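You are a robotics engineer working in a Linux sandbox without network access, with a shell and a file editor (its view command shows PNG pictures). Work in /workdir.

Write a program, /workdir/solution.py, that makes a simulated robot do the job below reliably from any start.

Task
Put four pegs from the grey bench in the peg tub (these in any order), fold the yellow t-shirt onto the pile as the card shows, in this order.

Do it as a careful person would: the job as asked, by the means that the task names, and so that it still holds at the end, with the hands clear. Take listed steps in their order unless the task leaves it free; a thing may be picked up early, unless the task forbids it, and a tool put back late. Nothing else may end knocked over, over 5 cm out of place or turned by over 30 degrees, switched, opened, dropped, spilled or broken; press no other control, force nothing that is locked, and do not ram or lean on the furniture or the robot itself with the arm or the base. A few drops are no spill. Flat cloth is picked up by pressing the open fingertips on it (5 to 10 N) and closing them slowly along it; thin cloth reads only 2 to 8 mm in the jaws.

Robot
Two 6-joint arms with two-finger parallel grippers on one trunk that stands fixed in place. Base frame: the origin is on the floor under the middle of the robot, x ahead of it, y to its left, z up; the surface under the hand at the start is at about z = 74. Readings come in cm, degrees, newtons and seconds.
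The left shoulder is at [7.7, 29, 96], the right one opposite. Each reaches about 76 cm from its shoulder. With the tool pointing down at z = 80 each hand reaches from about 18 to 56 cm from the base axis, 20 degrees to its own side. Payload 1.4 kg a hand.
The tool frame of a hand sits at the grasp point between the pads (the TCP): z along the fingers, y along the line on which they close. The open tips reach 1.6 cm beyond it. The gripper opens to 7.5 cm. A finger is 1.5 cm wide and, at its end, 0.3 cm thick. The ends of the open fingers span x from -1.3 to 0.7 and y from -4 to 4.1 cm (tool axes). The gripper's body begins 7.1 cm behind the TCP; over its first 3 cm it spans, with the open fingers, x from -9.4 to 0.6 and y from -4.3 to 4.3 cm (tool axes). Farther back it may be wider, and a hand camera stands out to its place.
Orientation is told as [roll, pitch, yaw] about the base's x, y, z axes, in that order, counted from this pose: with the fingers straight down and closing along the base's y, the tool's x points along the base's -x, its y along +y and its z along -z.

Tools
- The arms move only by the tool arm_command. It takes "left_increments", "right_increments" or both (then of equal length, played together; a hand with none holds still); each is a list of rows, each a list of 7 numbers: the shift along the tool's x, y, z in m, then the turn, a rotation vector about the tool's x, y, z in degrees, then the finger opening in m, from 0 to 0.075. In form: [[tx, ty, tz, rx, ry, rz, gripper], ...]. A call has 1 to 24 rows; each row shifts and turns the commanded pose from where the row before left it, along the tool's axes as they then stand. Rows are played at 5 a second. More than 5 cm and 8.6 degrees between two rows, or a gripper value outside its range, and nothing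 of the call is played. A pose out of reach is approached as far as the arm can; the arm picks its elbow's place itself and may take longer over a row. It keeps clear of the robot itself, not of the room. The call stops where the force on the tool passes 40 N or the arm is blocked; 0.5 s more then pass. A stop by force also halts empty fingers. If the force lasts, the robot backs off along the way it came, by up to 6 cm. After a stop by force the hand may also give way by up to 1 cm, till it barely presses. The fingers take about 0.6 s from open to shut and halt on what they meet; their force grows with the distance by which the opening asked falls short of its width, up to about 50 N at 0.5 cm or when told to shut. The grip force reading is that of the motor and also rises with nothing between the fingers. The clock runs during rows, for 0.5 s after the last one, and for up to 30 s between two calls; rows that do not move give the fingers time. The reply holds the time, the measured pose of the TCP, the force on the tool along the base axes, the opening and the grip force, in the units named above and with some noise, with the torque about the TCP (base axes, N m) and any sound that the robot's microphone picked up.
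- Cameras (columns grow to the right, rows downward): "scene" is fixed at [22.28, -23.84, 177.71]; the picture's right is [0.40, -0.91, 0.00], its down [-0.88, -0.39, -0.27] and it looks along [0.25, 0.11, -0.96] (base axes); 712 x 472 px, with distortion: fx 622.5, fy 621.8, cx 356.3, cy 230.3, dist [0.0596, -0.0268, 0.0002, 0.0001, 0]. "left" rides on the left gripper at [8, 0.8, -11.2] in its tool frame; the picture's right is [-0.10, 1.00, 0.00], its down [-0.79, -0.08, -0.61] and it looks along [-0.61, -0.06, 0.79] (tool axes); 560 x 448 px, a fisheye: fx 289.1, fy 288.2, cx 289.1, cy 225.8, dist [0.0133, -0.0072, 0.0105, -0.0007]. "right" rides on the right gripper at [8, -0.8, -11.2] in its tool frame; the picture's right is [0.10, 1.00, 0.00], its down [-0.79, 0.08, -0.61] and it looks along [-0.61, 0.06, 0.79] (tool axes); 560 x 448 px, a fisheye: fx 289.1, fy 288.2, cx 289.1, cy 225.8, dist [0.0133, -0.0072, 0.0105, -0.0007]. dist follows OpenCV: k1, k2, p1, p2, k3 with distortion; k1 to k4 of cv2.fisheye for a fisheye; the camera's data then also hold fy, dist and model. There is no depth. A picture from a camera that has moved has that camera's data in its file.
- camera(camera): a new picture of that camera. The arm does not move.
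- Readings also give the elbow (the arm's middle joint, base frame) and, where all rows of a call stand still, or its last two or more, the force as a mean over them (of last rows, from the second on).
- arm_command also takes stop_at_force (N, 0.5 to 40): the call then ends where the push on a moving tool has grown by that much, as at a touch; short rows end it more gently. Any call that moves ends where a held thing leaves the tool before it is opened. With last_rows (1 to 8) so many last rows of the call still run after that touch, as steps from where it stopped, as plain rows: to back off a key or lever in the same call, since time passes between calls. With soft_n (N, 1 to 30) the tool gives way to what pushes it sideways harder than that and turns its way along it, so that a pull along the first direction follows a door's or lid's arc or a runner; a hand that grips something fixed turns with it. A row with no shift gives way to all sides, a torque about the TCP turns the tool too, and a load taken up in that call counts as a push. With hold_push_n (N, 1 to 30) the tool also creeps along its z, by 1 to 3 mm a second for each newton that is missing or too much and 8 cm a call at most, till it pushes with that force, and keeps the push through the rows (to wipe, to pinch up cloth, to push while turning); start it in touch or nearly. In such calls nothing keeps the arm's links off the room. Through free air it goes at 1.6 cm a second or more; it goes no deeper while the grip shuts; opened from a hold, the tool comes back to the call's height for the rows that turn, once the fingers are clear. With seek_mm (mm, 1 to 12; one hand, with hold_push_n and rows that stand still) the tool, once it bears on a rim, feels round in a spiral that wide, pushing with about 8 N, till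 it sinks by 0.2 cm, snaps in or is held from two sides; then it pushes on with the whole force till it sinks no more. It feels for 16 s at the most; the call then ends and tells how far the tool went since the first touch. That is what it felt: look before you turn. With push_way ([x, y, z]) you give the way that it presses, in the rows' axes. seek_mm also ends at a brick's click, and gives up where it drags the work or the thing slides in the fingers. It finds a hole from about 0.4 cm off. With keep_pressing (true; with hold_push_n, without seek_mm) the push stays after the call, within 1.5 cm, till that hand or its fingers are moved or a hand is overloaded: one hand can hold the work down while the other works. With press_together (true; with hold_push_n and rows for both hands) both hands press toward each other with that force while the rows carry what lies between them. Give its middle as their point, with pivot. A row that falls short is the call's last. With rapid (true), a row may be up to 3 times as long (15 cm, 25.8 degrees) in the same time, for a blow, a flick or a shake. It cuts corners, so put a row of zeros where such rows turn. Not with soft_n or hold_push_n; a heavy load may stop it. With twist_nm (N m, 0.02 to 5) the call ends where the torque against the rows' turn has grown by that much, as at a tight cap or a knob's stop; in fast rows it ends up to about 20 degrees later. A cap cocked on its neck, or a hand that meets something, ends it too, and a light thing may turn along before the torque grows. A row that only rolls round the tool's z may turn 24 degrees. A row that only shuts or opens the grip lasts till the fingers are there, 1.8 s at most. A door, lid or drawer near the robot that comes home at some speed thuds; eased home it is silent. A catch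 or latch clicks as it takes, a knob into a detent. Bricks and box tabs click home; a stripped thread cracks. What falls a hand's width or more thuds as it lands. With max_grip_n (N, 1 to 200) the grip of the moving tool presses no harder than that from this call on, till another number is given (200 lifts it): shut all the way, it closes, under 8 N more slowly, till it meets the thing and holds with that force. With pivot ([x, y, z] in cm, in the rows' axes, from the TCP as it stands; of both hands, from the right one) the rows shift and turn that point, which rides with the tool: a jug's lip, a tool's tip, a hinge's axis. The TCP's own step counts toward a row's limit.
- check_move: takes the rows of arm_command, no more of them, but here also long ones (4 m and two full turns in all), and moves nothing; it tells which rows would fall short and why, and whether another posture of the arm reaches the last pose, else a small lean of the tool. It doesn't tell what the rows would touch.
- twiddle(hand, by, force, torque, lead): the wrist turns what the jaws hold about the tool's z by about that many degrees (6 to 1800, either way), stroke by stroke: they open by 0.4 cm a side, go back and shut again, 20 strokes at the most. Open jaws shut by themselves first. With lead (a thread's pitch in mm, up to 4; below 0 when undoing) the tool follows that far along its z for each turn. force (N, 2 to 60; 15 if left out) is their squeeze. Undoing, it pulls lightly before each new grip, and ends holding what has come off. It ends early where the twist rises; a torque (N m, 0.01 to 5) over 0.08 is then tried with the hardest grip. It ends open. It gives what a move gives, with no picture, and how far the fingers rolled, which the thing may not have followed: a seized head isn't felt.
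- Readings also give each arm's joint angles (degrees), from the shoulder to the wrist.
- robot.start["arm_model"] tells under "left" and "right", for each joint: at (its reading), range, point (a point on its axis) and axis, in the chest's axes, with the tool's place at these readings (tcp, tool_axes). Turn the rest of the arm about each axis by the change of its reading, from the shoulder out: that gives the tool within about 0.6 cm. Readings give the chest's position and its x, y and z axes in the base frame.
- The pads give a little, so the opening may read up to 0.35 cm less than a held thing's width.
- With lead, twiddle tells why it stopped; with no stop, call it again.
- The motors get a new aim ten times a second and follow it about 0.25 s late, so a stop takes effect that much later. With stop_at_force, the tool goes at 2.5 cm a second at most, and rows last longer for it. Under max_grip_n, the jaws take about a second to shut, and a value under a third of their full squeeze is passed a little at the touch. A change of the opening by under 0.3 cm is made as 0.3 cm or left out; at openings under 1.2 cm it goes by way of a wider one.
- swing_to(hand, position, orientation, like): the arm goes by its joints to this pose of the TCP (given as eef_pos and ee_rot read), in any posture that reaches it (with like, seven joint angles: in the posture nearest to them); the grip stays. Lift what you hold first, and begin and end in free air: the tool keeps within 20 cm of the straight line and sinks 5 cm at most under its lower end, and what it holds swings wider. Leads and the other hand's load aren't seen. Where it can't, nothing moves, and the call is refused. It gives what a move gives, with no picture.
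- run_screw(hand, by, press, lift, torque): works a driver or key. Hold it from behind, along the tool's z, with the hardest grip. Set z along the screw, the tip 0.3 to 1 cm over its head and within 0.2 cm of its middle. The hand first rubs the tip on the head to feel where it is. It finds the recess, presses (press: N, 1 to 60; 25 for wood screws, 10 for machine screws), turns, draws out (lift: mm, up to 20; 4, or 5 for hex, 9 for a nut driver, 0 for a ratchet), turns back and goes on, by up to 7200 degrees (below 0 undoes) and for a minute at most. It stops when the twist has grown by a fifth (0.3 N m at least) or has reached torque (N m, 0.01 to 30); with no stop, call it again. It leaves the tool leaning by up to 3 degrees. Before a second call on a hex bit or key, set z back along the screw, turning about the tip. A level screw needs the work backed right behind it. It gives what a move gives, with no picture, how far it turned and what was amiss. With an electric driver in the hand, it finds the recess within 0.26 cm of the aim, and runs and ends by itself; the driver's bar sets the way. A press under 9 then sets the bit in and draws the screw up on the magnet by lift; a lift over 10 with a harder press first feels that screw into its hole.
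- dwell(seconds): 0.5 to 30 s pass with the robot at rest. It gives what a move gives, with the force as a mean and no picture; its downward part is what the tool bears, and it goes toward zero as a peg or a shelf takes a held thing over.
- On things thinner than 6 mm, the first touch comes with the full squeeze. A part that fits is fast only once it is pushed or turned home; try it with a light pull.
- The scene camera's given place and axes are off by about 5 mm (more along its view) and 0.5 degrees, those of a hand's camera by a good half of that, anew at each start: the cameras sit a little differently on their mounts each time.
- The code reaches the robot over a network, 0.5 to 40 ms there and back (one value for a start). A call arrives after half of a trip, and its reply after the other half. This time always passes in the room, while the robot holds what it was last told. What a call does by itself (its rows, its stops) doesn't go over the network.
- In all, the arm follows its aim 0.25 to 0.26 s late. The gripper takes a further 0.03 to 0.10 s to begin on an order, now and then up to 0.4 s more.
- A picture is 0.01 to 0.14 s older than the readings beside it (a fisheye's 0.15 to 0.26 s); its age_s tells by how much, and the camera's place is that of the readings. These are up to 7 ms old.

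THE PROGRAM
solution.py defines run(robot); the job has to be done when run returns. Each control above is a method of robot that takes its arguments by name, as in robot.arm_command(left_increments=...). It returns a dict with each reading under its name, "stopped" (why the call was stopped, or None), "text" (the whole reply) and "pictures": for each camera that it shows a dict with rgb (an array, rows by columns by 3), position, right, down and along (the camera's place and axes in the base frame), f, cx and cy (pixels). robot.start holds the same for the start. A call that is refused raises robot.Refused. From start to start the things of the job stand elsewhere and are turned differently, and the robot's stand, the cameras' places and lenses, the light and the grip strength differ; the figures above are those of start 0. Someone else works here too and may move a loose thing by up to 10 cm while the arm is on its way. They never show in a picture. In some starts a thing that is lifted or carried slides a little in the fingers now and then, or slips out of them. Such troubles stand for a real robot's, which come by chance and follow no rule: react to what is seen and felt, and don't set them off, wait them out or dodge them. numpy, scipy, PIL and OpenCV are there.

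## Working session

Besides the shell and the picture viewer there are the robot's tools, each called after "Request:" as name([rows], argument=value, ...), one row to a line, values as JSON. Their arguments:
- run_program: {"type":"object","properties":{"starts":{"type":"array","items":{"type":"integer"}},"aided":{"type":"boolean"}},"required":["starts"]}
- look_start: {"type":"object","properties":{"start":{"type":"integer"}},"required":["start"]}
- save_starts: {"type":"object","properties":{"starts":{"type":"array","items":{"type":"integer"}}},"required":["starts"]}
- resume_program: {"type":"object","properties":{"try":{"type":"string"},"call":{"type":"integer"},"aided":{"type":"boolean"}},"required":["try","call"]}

Start 0 reads:
time: 0.0
left_eef_pos: [30.86, 12.53, 97.3]
left_ee_rot: [-0.2, 0.2, -0.3]
left_wrist_force: [0.4, 0.4, -0.2]
left_ft_torque: [0.02, -0.04, 0.03]
left_width: 7.49
left_gripper_force: 0.1
left_joint angles: [30.7, 15.1, 0.0, 89.1, 75.9, 89.7, 30.4]
left_elbow: [13.6, 25.49, 121.5]
right_eef_pos: [33.96, -19.86, 97.29]
right_ee_rot: [0.2, 0.4, 0.3]
right_wrist_force: [-0.7, 0.1, -0.5]
right_ft_torque: [-0.01, 0.0, 0.0]
right_width: 7.49
right_gripper_force: 0.2
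right_joint angles: [17.3, 15.0, 0.0, 89.2, 76.1, 89.7, 17.0]
right_elbow: [14.4, -27.39, 121.49]
chest position: [0.0, 0.01, 96.01]
chest axes: [[1.0, -0.0002, 0.0], [0.0002, 1.0, 0.0], [0.0, 0.0, 1.0]]
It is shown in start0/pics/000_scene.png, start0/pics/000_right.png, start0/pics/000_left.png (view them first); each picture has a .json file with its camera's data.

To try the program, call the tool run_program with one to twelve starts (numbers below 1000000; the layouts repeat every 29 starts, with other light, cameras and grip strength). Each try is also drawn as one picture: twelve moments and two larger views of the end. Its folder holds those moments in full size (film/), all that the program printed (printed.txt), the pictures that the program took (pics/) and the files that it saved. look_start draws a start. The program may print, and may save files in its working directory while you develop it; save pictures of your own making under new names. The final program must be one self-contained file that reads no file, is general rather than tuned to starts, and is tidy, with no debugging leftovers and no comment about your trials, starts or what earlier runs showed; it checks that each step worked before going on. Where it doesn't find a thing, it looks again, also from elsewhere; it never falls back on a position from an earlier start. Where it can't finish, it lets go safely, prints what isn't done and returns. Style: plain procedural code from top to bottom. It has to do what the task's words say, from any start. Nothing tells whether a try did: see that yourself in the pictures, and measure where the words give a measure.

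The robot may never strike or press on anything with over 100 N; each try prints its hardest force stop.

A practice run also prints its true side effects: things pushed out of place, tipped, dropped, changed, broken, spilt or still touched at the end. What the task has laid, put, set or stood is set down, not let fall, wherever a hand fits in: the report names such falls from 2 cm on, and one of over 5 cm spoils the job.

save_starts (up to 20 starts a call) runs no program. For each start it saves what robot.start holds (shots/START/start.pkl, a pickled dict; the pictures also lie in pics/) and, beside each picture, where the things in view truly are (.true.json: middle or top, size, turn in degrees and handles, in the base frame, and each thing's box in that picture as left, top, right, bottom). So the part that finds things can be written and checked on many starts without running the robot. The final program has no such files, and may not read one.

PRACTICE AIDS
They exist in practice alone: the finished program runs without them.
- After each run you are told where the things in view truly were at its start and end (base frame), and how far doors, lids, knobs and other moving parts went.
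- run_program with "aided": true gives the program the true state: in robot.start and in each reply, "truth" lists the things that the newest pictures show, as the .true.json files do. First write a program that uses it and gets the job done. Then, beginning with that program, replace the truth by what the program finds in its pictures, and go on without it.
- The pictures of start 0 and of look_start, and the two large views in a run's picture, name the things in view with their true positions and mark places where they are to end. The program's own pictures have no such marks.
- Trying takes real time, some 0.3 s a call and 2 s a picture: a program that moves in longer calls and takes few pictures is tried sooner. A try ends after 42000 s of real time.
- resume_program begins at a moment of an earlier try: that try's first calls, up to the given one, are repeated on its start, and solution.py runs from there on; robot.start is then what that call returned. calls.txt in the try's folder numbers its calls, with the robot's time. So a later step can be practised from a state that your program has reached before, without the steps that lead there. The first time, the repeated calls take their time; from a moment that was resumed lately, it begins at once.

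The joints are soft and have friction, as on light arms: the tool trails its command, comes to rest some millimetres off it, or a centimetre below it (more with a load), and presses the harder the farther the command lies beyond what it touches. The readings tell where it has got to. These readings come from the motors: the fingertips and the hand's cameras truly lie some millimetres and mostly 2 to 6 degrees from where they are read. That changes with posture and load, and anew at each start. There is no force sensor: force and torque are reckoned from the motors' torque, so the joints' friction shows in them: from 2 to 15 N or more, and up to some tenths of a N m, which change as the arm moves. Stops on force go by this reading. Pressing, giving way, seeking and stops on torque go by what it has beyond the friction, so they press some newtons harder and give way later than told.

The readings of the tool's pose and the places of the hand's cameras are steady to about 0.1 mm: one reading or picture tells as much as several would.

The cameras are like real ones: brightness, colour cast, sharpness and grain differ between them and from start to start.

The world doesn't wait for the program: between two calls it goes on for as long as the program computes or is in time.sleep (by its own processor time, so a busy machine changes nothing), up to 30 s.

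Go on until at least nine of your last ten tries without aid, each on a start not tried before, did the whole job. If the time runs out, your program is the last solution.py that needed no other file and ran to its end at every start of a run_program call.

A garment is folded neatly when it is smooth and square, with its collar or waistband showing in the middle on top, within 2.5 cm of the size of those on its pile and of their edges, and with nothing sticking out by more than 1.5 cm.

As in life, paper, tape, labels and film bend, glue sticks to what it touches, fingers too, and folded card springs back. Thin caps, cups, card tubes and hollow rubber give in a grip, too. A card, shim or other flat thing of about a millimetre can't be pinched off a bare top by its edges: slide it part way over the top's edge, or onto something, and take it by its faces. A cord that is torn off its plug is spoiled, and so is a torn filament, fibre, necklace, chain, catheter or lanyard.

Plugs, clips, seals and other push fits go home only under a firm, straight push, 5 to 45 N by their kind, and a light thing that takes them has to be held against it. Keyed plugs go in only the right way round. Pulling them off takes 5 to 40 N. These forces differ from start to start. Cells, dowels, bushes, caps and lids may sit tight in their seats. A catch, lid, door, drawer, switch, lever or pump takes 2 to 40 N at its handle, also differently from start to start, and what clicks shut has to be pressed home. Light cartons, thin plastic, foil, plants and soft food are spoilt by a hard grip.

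```bash
cd /workdir; ls -laR . | head -50; cat start0/pics/*.json; nproc; free -g; python3 -c "import cv2, numpy, scipy, sys; print(cv2.__version__, numpy.__version__, scipy.__version__, sys.version)"
```

```text
.:
total 16
drwxr-xr-x  4 agent agent 4096 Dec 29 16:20 .
drwxr-xr-x 22 root  root  4096 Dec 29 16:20 ..
drwxr-xr-x  2 agent agent 4096 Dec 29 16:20 pics
drwxr-xr-x  3 agent agent 4096 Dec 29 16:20 start0

./pics:
total 8
drwxr-xr-x 2 agent agent 4096 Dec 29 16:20 .
drwxr-xr-x 4 agent agent 4096 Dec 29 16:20 ..

./start0:
total 12
drwxr-xr-x 3 agent agent 4096 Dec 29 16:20 .
drwxr-xr-x 4 agent agent 4096 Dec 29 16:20 ..
drwxr-xr-x 2 agent agent 4096 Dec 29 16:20 pics

./start0/pics:
total 1204
drwxr-xr-x 2 agent agent   4096 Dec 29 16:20 .
drwxr-xr-x 3 agent agent   4096 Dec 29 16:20 ..
-rw-r--r-- 1 agent agent    273 Jan  1  1970 000_left.json
-rw-r--r-- 1 agent agent 370024 Jan  1  1970 000_left.png
-rw-r--r-- 1 agent agent    274 Jan  1  1970 000_right.json
-rw-r--r-- 1 agent agent 301705 Jan  1  1970 000_right.png
-rw-r--r-- 1 agent agent    274 Jan  1  1970 000_scene.json
-rw-r--r-- 1 agent agent 534880 Jan  1  1970 000_scene.png
{"position": [22.88, 13.41, 108.47], "right": [0.1024, 0.9947, -0.004], "down": [0.789, -0.0787, 0.6094], "along": [0.6058, -0.0656, -0.7929], "f": 289.1, "cx": 289.1, "cy": 225.8, "fy": 288.2, "dist": [0.0133, -0.0072, 0.0105, -0.0007], "model": "fisheye", "age_s": 0.254}{"position": [25.96, -20.72, 108.56], "right": [-0.1022, 0.9948, 0.0042], "down": [0.7905, 0.0786, 0.6073], "along": [0.6039, 0.0654, -0.7944], "f": 289.1, "cx": 289.1, "cy": 225.8, "fy": 288.2, "dist": [0.0133, -0.0072, 0.0105, -0.0007], "model": "fisheye", "age_s": 0.191}{"position": [22.28, -23.84, 177.71], "right": [0.4048, -0.9144, 0.0], "down": [-0.8793, -0.3893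, -0.2745], "along": [0.251, 0.1111, -0.9616], "f": 622.5, "cx": 356.3, "cy": 230.3, "fy": 621.8, "dist": [0.0596, -0.0268, 0.0002, 0.0001, 0], "model": "radial", "age_s": 0.068}2
               total        used        free      shared  buff/cache   available
Mem:               3           0           3           0           0           3
Swap:              0           0           0
4.12.0 2.3.5 1.16.1 3.13.15 (main, Aug  5 2026, 12:25:43) [GCC 15.3.0]
```

View /workdir/start0/pics/000_scene.png

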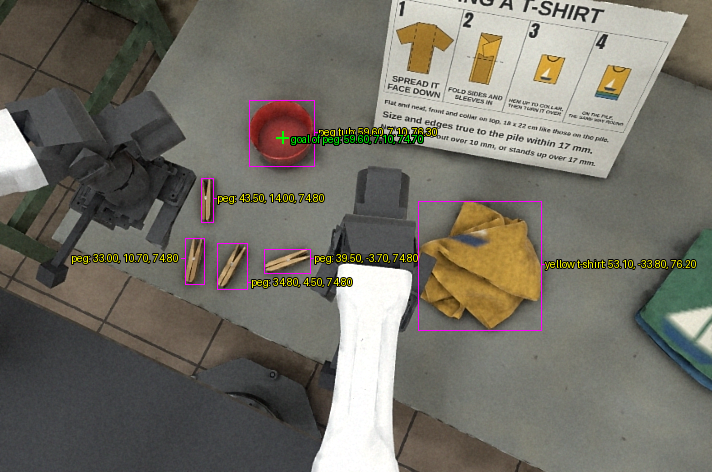

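View /workdir/start0/pics/000_right.png

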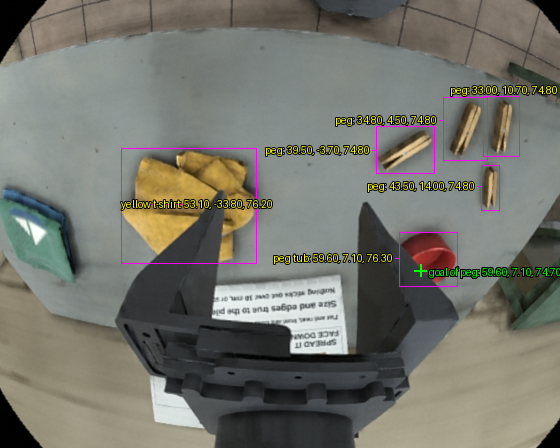

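View /workdir/start0/pics/000_left.png

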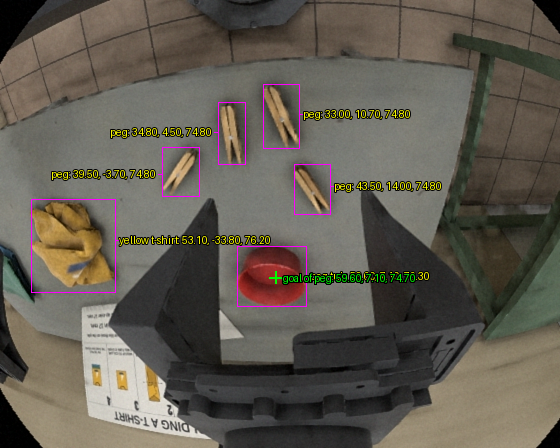

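Request:
save_starts(starts=[0,1,2,3,4,5,6,7,8,9,10,11,12,13,14,15,16,17,18,19])

```text
shots/0: start.pkl, pics/000_scene.true.json, pics/000_right.true.json, pics/000_left.true.json
shots/1: start.pkl, pics/000_scene.true.json, pics/000_right.true.json, pics/000_left.true.json
shots/2: start.pkl, pics/000_scene.true.json, pics/000_right.true.json, pics/000_left.true.json
shots/3: start.pkl, pics/000_scene.true.json, pics/000_right.true.json, pics/000_left.true.json
shots/4: start.pkl, pics/000_scene.true.json, pics/000_right.true.json, pics/000_left.true.json
shots/5: start.pkl, pics/000_scene.true.json, pics/000_right.true.json, pics/000_left.true.json
shots/6: start.pkl, pics/000_scene.true.json, pics/000_right.true.json, pics/000_left.true.json
shots/7: start.pkl, pics/000_scene.true.json, pics/000_right.true.json, pics/000_left.true.json
shots/8: start.pkl, pics/000_scene.true.json, pics/000_right.true.json, pics/000_left.true.json
shots/9: start.pkl, pics/000_scene.true.json, pics/000_right.true.json, pics/000_left.true.json
shots/10: start.pkl, pics/000_scene.true.json, pics/000_right.true.json, pics/000_left.true.json
shots/11: start.pkl, pics/000_scene.true.json, pics/000_right.true.json, pics/000_left.true.json
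shots/12: start.pkl, pics/000_scene.true.json, pics/000_right.true.json, pics/000_left.true.json
shots/13: start.pkl, pics/000_scene.true.json, pics/000_right.true.json, pics/000_left.true.json
shots/14: start.pkl, pics/000_scene.true.json, pics/000_right.true.json, pics/000_left.true.json
shots/15: start.pkl, pics/000_scene.true.json, pics/000_right.true.json, pics/000_left.true.json
shots/16: start.pkl, pics/000_scene.true.json, pics/000_right.true.json, pics/000_left.true.json
shots/17: start.pkl, pics/000_scene.true.json, pics/000_right.true.json, pics/000_left.true.json
shots/18: start.pkl, pics/000_scene.true.json, pics/000_right.true.json, pics/000_left.true.json
shots/19: start.pkl, pics/000_scene.true.json, pics/000_right.true.json, pics/000_left.true.json
```

Request:
save_starts(starts=[20,21,22,23,24,25,26,27,28])

```text
shots/20: start.pkl, pics/000_scene.true.json, pics/000_right.true.json, pics/000_left.true.json
shots/21: start.pkl, pics/000_scene.true.json, pics/000_right.true.json, pics/000_left.true.json
shots/22: start.pkl, pics/000_scene.true.json, pics/000_right.true.json, pics/000_left.true.json
shots/23: start.pkl, pics/000_scene.true.json, pics/000_right.true.json, pics/000_left.true.json
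shots/24: start.pkl, pics/000_scene.true.json, pics/000_right.true.json, pics/000_left.true.json
shots/25: start.pkl, pics/000_scene.true.json, pics/000_right.true.json, pics/000_left.true.json
shots/26: start.pkl, pics/000_scene.true.json, pics/000_right.true.json, pics/000_left.true.json
shots/27: start.pkl, pics/000_scene.true.json, pics/000_right.true.json, pics/000_left.true.json
shots/28: start.pkl, pics/000_scene.true.json, pics/000_right.true.json, pics/000_left.true.json
```

```bash
cd /workdir; ls shots/0 shots/0/pics; cat shots/0/pics/000_scene.true.json; echo; cat shots/0/pics/000_right.true.json; echo; python3 -c "
import pickle
s=pickle.load(open('shots/0/start.pkl','rb'))
for k,v in s.items():
    if k=='pictures':
        for c,p in v.items(): print(c,{a:(b if a!='rgb' else b.shape) for a,b in p.items()})
    else: print(k,':',v)
"
mkdir -p tmp; python3 -c "
import cv2, numpy as np
for j in range(3):
    ims=[cv2.imread(f'shots/{i}/pics/000_scene.png') for i in range(j*12,min(29,j*12+12))]
    out=[]
    for k,im in enumerate(ims):
        im=cv2.resize(im,(640,424)); cv2.putText(im,str(j*12+k),(5,25),0,1,(255,255,0),2); out.append(im)
    while len(out)%3: out.append(np.zeros_like(out[0]))
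    cv2.imwrite(f'tmp/all{j}.png',np.vstack([np.hstack(out[i:i+3]) for i in range(0,len(out),3)]))
"
```

```text
shots/0:
pics
start.pkl

shots/0/pics:
000_left.json
000_left.png
000_left.true.json
000_right.json
000_right.png
000_right.true.json
000_scene.json
000_scene.png
000_scene.true.json
{"time_s": 0.0, "things": [{"name": "peg", "centre": [39.5, -3.7, 74.8], "size": [7.6, 1.6, 1.6], "yaw": -45.0, "tilt": 0, "foot_top_z": [74.0, 75.6], "box": [264, 249, 310, 273]}, {"name": "peg tub", "centre": [59.6, 7.1, 76.3], "size": [11.2, 10.9, 4.5], "yaw": 25.0, "tilt": 0, "foot_top_z": [74.0, 78.5], "box": [249, 100, 314, 166]}, {"name": "peg", "centre": [34.8, 4.5, 74.8], "size": [7.6, 1.6, 1.6], "yaw": -1.0, "tilt": 0, "foot_top_z": [74.0, 75.6], "box": [217, 243, 247, 289]}, {"name": "peg", "centre": [43.5, 14.0, 74.8], "size": [7.6, 1.6, 1.6], "yaw": 28.0, "tilt": 0, "foot_top_z": [74.0, 75.6], "box": [201, 178, 213, 222]}, {"name": "peg", "centre": [33.0, 10.7, 74.8], "size": [7.6, 1.6, 1.6], "yaw": 17.0, "tilt": 0, "foot_top_z": [74.0, 75.6], "box": [185, 238, 204, 284]}, {"name": "yellow t-shirt", "centre": [53.1, -33.8, 76.2], "corners": [[62.0, -27.2, 75.0], [43.9, -24.8, 74.5], [43.3, -39.2, 75.5], [56.7, -42.6, 75.7]], "top_z": 80.5, "own_corners": [[49.2, -37.7, 74.3], [53.3, -33.1, 74.2], [58.3, -38.5, 74.1], [45.1, -24.5, 74.2]], "lies_open": 0.22, "neck": [56.2, -29.0, 74.2], "box": [418, 201, 541, 330]}]}
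{"time_s": 0.0, "things": [{"name": "peg", "centre": [39.5, -3.7, 74.8], "size": [7.6, 1.6, 1.6], "yaw": -45.0, "tilt": 0, "foot_top_z": [74.0, 75.6], "box": [376, 126, 434, 173]}, {"name": "peg tub", "centre": [59.6, 7.1, 76.3], "size": [11.2, 10.9, 4.5], "yaw": 25.0, "tilt": 0, "foot_top_z": [74.0, 78.5], "box": [399, 232, 457, 286]}, {"name": "peg", "centre": [34.8, 4.5, 74.8], "size": [7.6, 1.6, 1.6], "yaw": -1.0, "tilt": 0, "foot_top_z": [74.0, 75.6], "box": [443, 97, 487, 160]}, {"name": "peg", "centre": [43.5, 14.0, 74.8], "size": [7.6, 1.6, 1.6], "yaw": 28.0, "tilt": 0, "foot_top_z": [74.0, 75.6], "box": [481, 165, 499, 210]}, {"name": "peg", "centre": [33.0, 10.7, 74.8], "size": [7.6, 1.6, 1.6], "yaw": 17.0, "tilt": 0, "foot_top_z": [74.0, 75.6], "box": [483, 96, 519, 156]}, {"name": "yellow t-shirt", "centre": [53.1, -33.8, 76.2], "corners": [[62.0, -27.2, 75.0], [43.9, -24.8, 74.5], [43.3, -39.2, 75.5], [56.7, -42.6, 75.7]], "top_z": 80.5, "own_corners": [[49.2, -37.7, 74.3], [53.3, -33.1, 74.2], [58.3, -38.5, 74.1], [45.1, -24.5, 74.2]], "lies_open": 0.22, "neck": [56.2, -29.0, 74.2], "box": [121, 148, 256, 263]}]}
stopped : None
text : time: 0.0
left_eef_pos: [30.86, 12.53, 97.3]
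left_ee_rot: [-0.2, 0.2, -0.3]
left_wrist_force: [0.4, 0.4, -0.2]
left_ft_torque: [0.02, -0.04, 0.03]
left_width: 7.49
left_gripper_force: 0.1
left_joint angles: [30.7, 15.1, 0.0, 89.1, 75.9, 89.7, 30.4]
left_elbow: [13.6, 25.49, 121.5]
right_eef_pos: [33.96, -19.86, 97.29]
right_ee_rot: [0.2, 0.4, 0.3]
right_wrist_force: [-0.7, 0.1, -0.5]
right_ft_torque: [-0.01, 0.0, 0.0]
right_width: 7.49
right_gripper_force: 0.2
right_joint angles: [17.3, 15.0, 0.0, 89.2, 76.1, 89.7, 17.0]
right_elbow: [14.4, -27.39, 121.49]
chest position: [0.0, 0.01, 96.01]
chest axes: [[1.0, -0.0002, 0.0], [0.0002, 1.0, 0.0], [0.0, 0.0, 1.0]]
time : 0.0
left_eef_pos : [30.86, 12.53, 97.3]
left_ee_rot : [-0.2, 0.2, -0.3]
left_wrist_force : [0.4, 0.4, -0.2]
left_ft_torque : [0.02, -0.04, 0.03]
left_width : 7.49
left_gripper_force : 0.1
left_joint angles : [30.7, 15.1, 0.0, 89.1, 75.9, 89.7, 30.4]
left_elbow : [13.6, 25.49, 121.5]
right_eef_pos : [33.96, -19.86, 97.29]
right_ee_rot : [0.2, 0.4, 0.3]
right_wrist_force : [-0.7, 0.1, -0.5]
right_ft_torque : [-0.01, 0.0, 0.0]
right_width : 7.49
right_gripper_force : 0.2
right_joint angles : [17.3, 15.0, 0.0, 89.2, 76.1, 89.7, 17.0]
right_elbow : [14.4, -27.39, 121.49]
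chest position : [0.0, 0.01, 96.01]
chest axes : [[1.0, -0.0002, 0.0], [0.0002, 1.0, 0.0], [0.0, 0.0, 1.0]]
scene {'position': array([ 22.28, -23.84, 177.71]), 'right': array([ 0.4048, -0.9144,  0.    ]), 'down': array([-0.8793, -0.3893, -0.2745]), 'along': array([ 0.251 ,  0.1111, -0.9616]), 'f': 622.5, 'cx': 356.3, 'cy': 230.3, 'fy': 621.8, 'dist': array([ 0.0596, -0.0268,  0.0002,  0.0001,  0.    ]), 'model': 'radial', 'age_s': 0.068, 'rgb': (472, 712, 3)}
right {'position': array([ 25.96, -20.72, 108.56]), 'right': array([-0.1022,  0.9948,  0.0042]), 'down': array([0.7905, 0.0786, 0.6073]), 'along': array([ 0.6039,  0.0654, -0.7944]), 'f': 289.1, 'cx': 289.1, 'cy': 225.8, 'fy': 288.2, 'dist': array([ 0.0133, -0.0072,  0.0105, -0.0007]), 'model': 'fisheye', 'age_s': 0.191, 'rgb': (448, 560, 3)}
left {'position': array([ 22.88,  13.41, 108.47]), 'right': array([ 0.1024,  0.9947, -0.004 ]), 'down': array([ 0.789 , -0.0787,  0.6094]), 'along': array([ 0.6058, -0.0656, -0.7929]), 'f': 289.1, 'cx': 289.1, 'cy': 225.8, 'fy': 288.2, 'dist': array([ 0.0133, -0.0072,  0.0105, -0.0007]), 'model': 'fisheye', 'age_s': 0.254, 'rgb': (448, 560, 3)}
arm_model : {'left': {'at': [30.68, 15.09, 0.0, 89.1, 75.89, 89.67, 30.4], 'range': [[-148.0, 173.0], [-88.0, 118.0], [0.0, 0.0], [2.0, 175.0], [-88.0, 88.0], [2.0, 178.0], [-118.0, 118.0]], 'point': [[6.0, 30.0, -4.09], [7.72, 28.98, 0.0], [7.72, 28.98, 0.0], [13.63, 25.47, 25.49], [35.32, 12.6, 25.3], [38.71, 10.59, 17.89], [35.3, 12.59, 14.37]], 'axis': [[0.0, 0.0, -1.0], [0.5102, 0.86, 0.0], [0.0, 0.0, 0.0], [0.5102, 0.86, 0.0], [0.5102, 0.86, 0.0], [0.86, -0.5102, -0.0015], [0.0042, 0.0041, 1.0]], 'slides': [False, False, False, False, False, False, False], 'tcp': [30.85, 12.56, 1.29], 'tool_axes': [[-1.0, 0.0049, 0.0041], [0.0049,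 1.0, -0.0042], [-0.0042, -0.0041, -1.0]]}, 'right': {'at': [17.3, 14.97, 0.0, 89.25, 76.09, 89.71, 17.03], 'range': [[-148.0, 173.0], [-88.0, 118.0], [0.0, 0.0], [2.0, 175.0], [-88.0, 88.0], [2.0, 178.0], [-118.0, 118.0]], 'point': [[6.0, -30.0, -4.09], [7.91, -29.4, 0.0], [7.91, -29.4, 0.0], [14.42, -27.37, 25.5], [38.5, -19.87, 25.3], [42.24, -18.71, 17.88], [38.44, -19.88, 14.37]], 'axis': [[0.0, 0.0, 1.0], [-0.2974, 0.9548, 0.0], [0.0, 0.0, 0.0], [-0.2974, 0.9548, 0.0], [-0.2974, 0.9548, 0.0], [-0.9548, -0.2974, 0.0055], [-0.0068, 0.0031, -1.0]], 'slides': [False, False, False, False, False, False, False], 'tcp': [33.95, -19.86, 1.3], 'tool_axes': [[-1.0, -0.0047, 0.0067], [-0.0047, 1.0, 0.0031], [-0.0068, 0.0031, -1.0]]}}
```

View /workdir/tmp/all0.png

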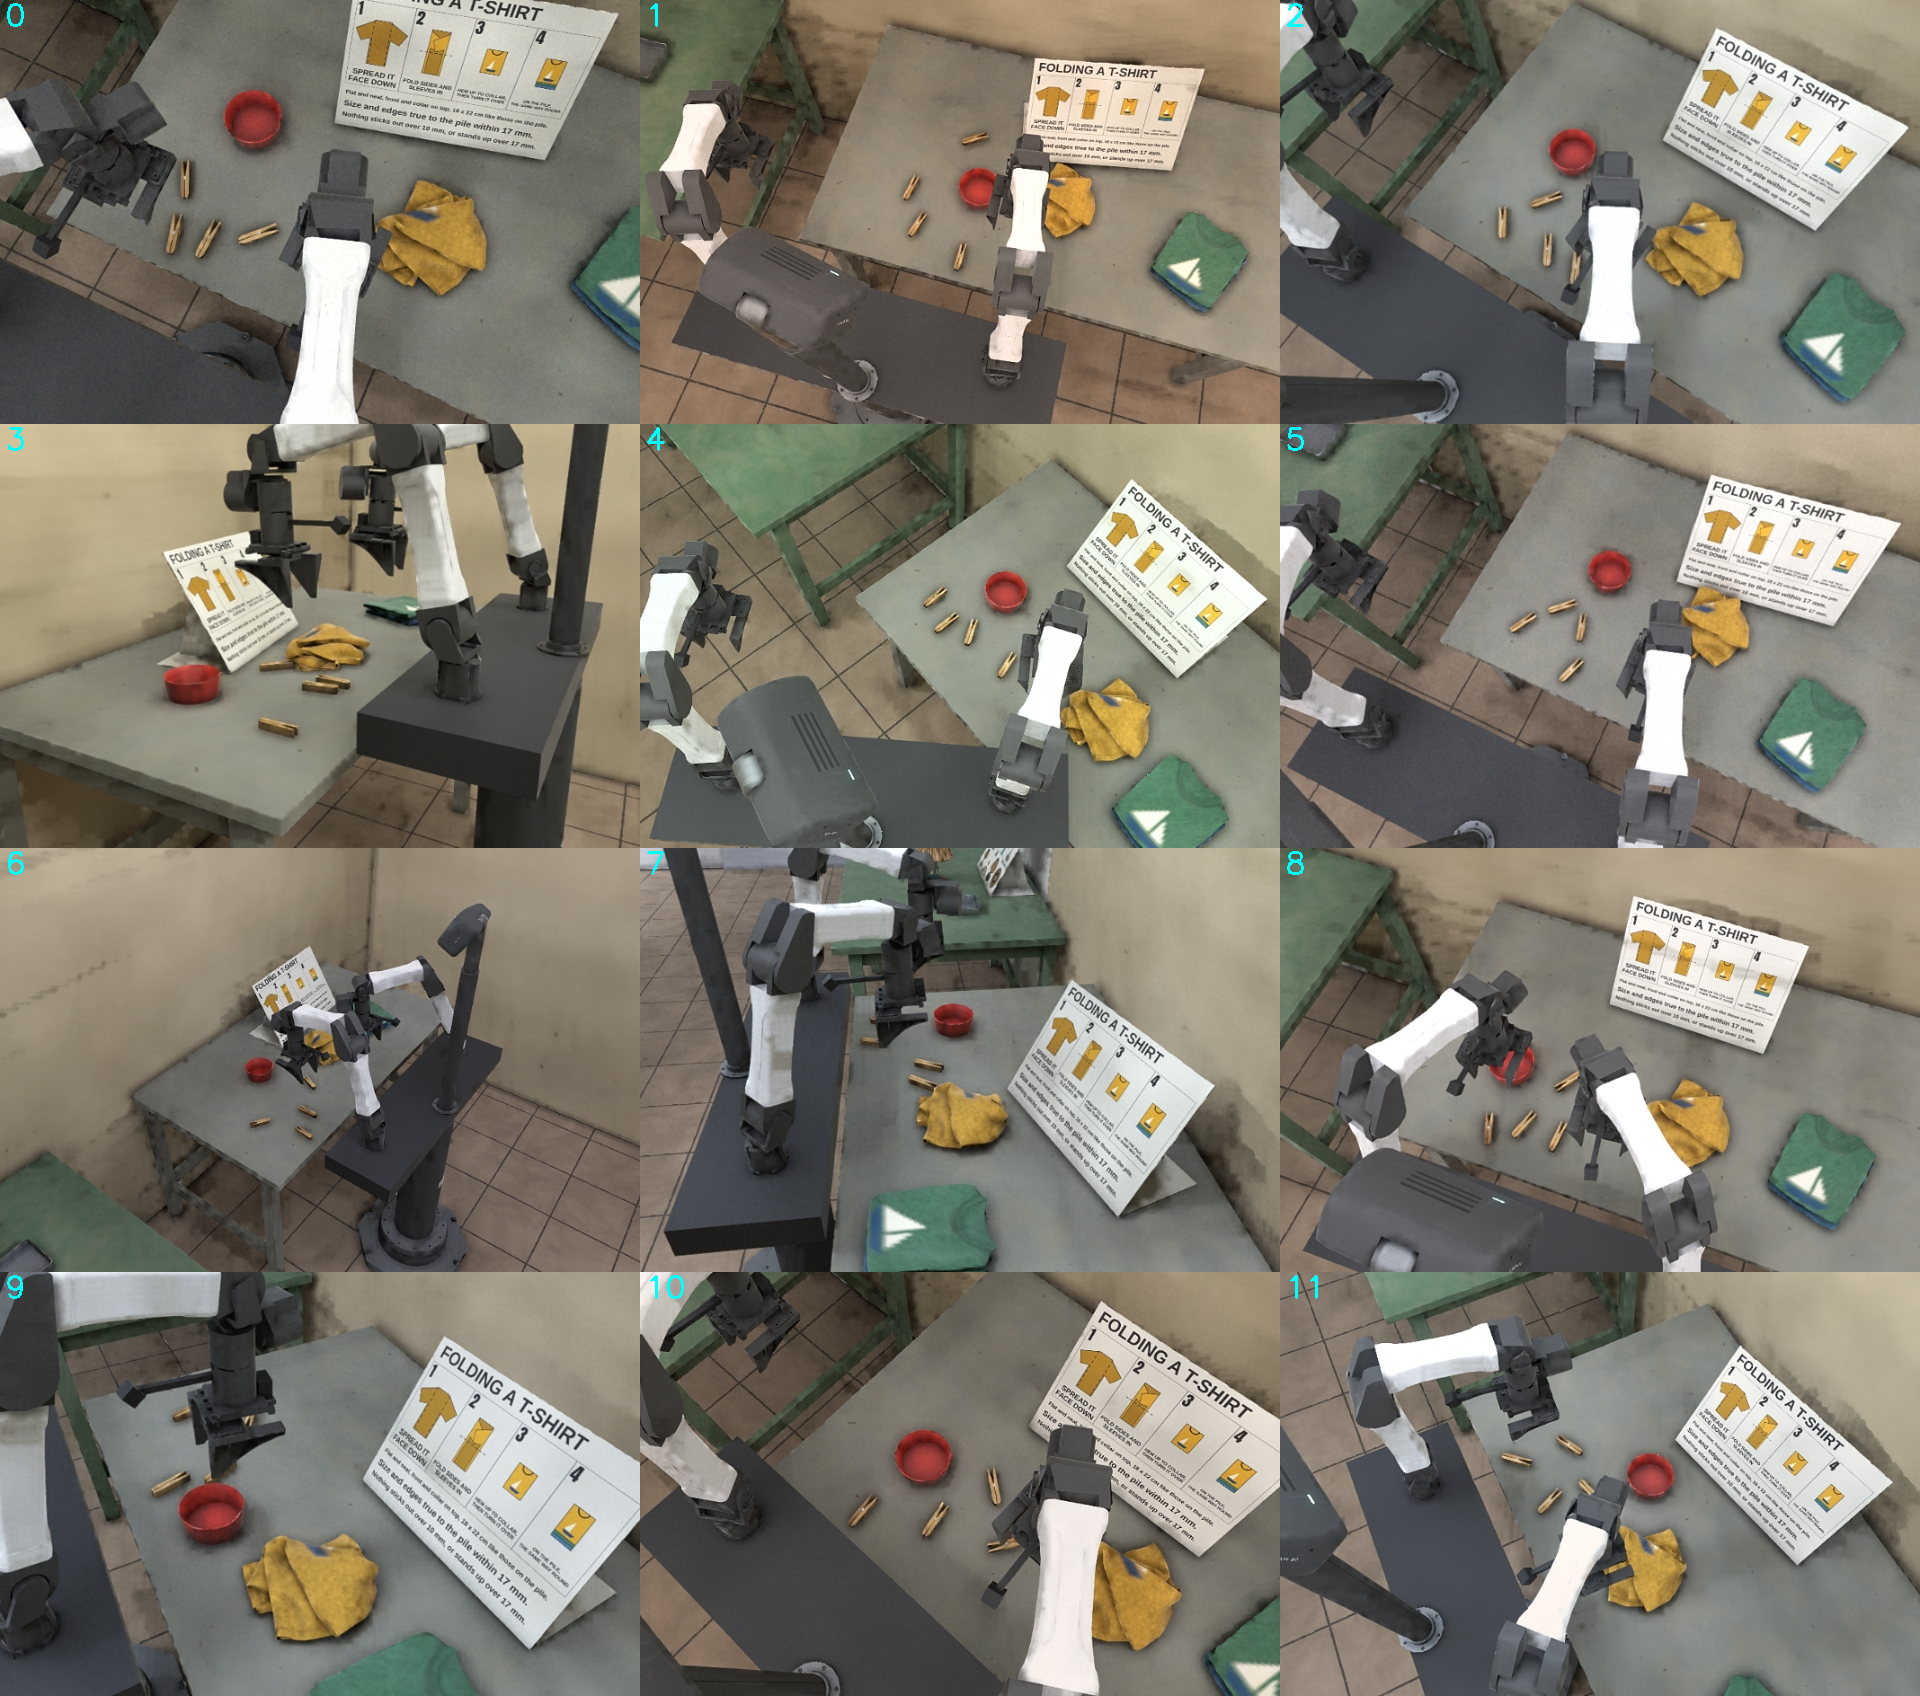

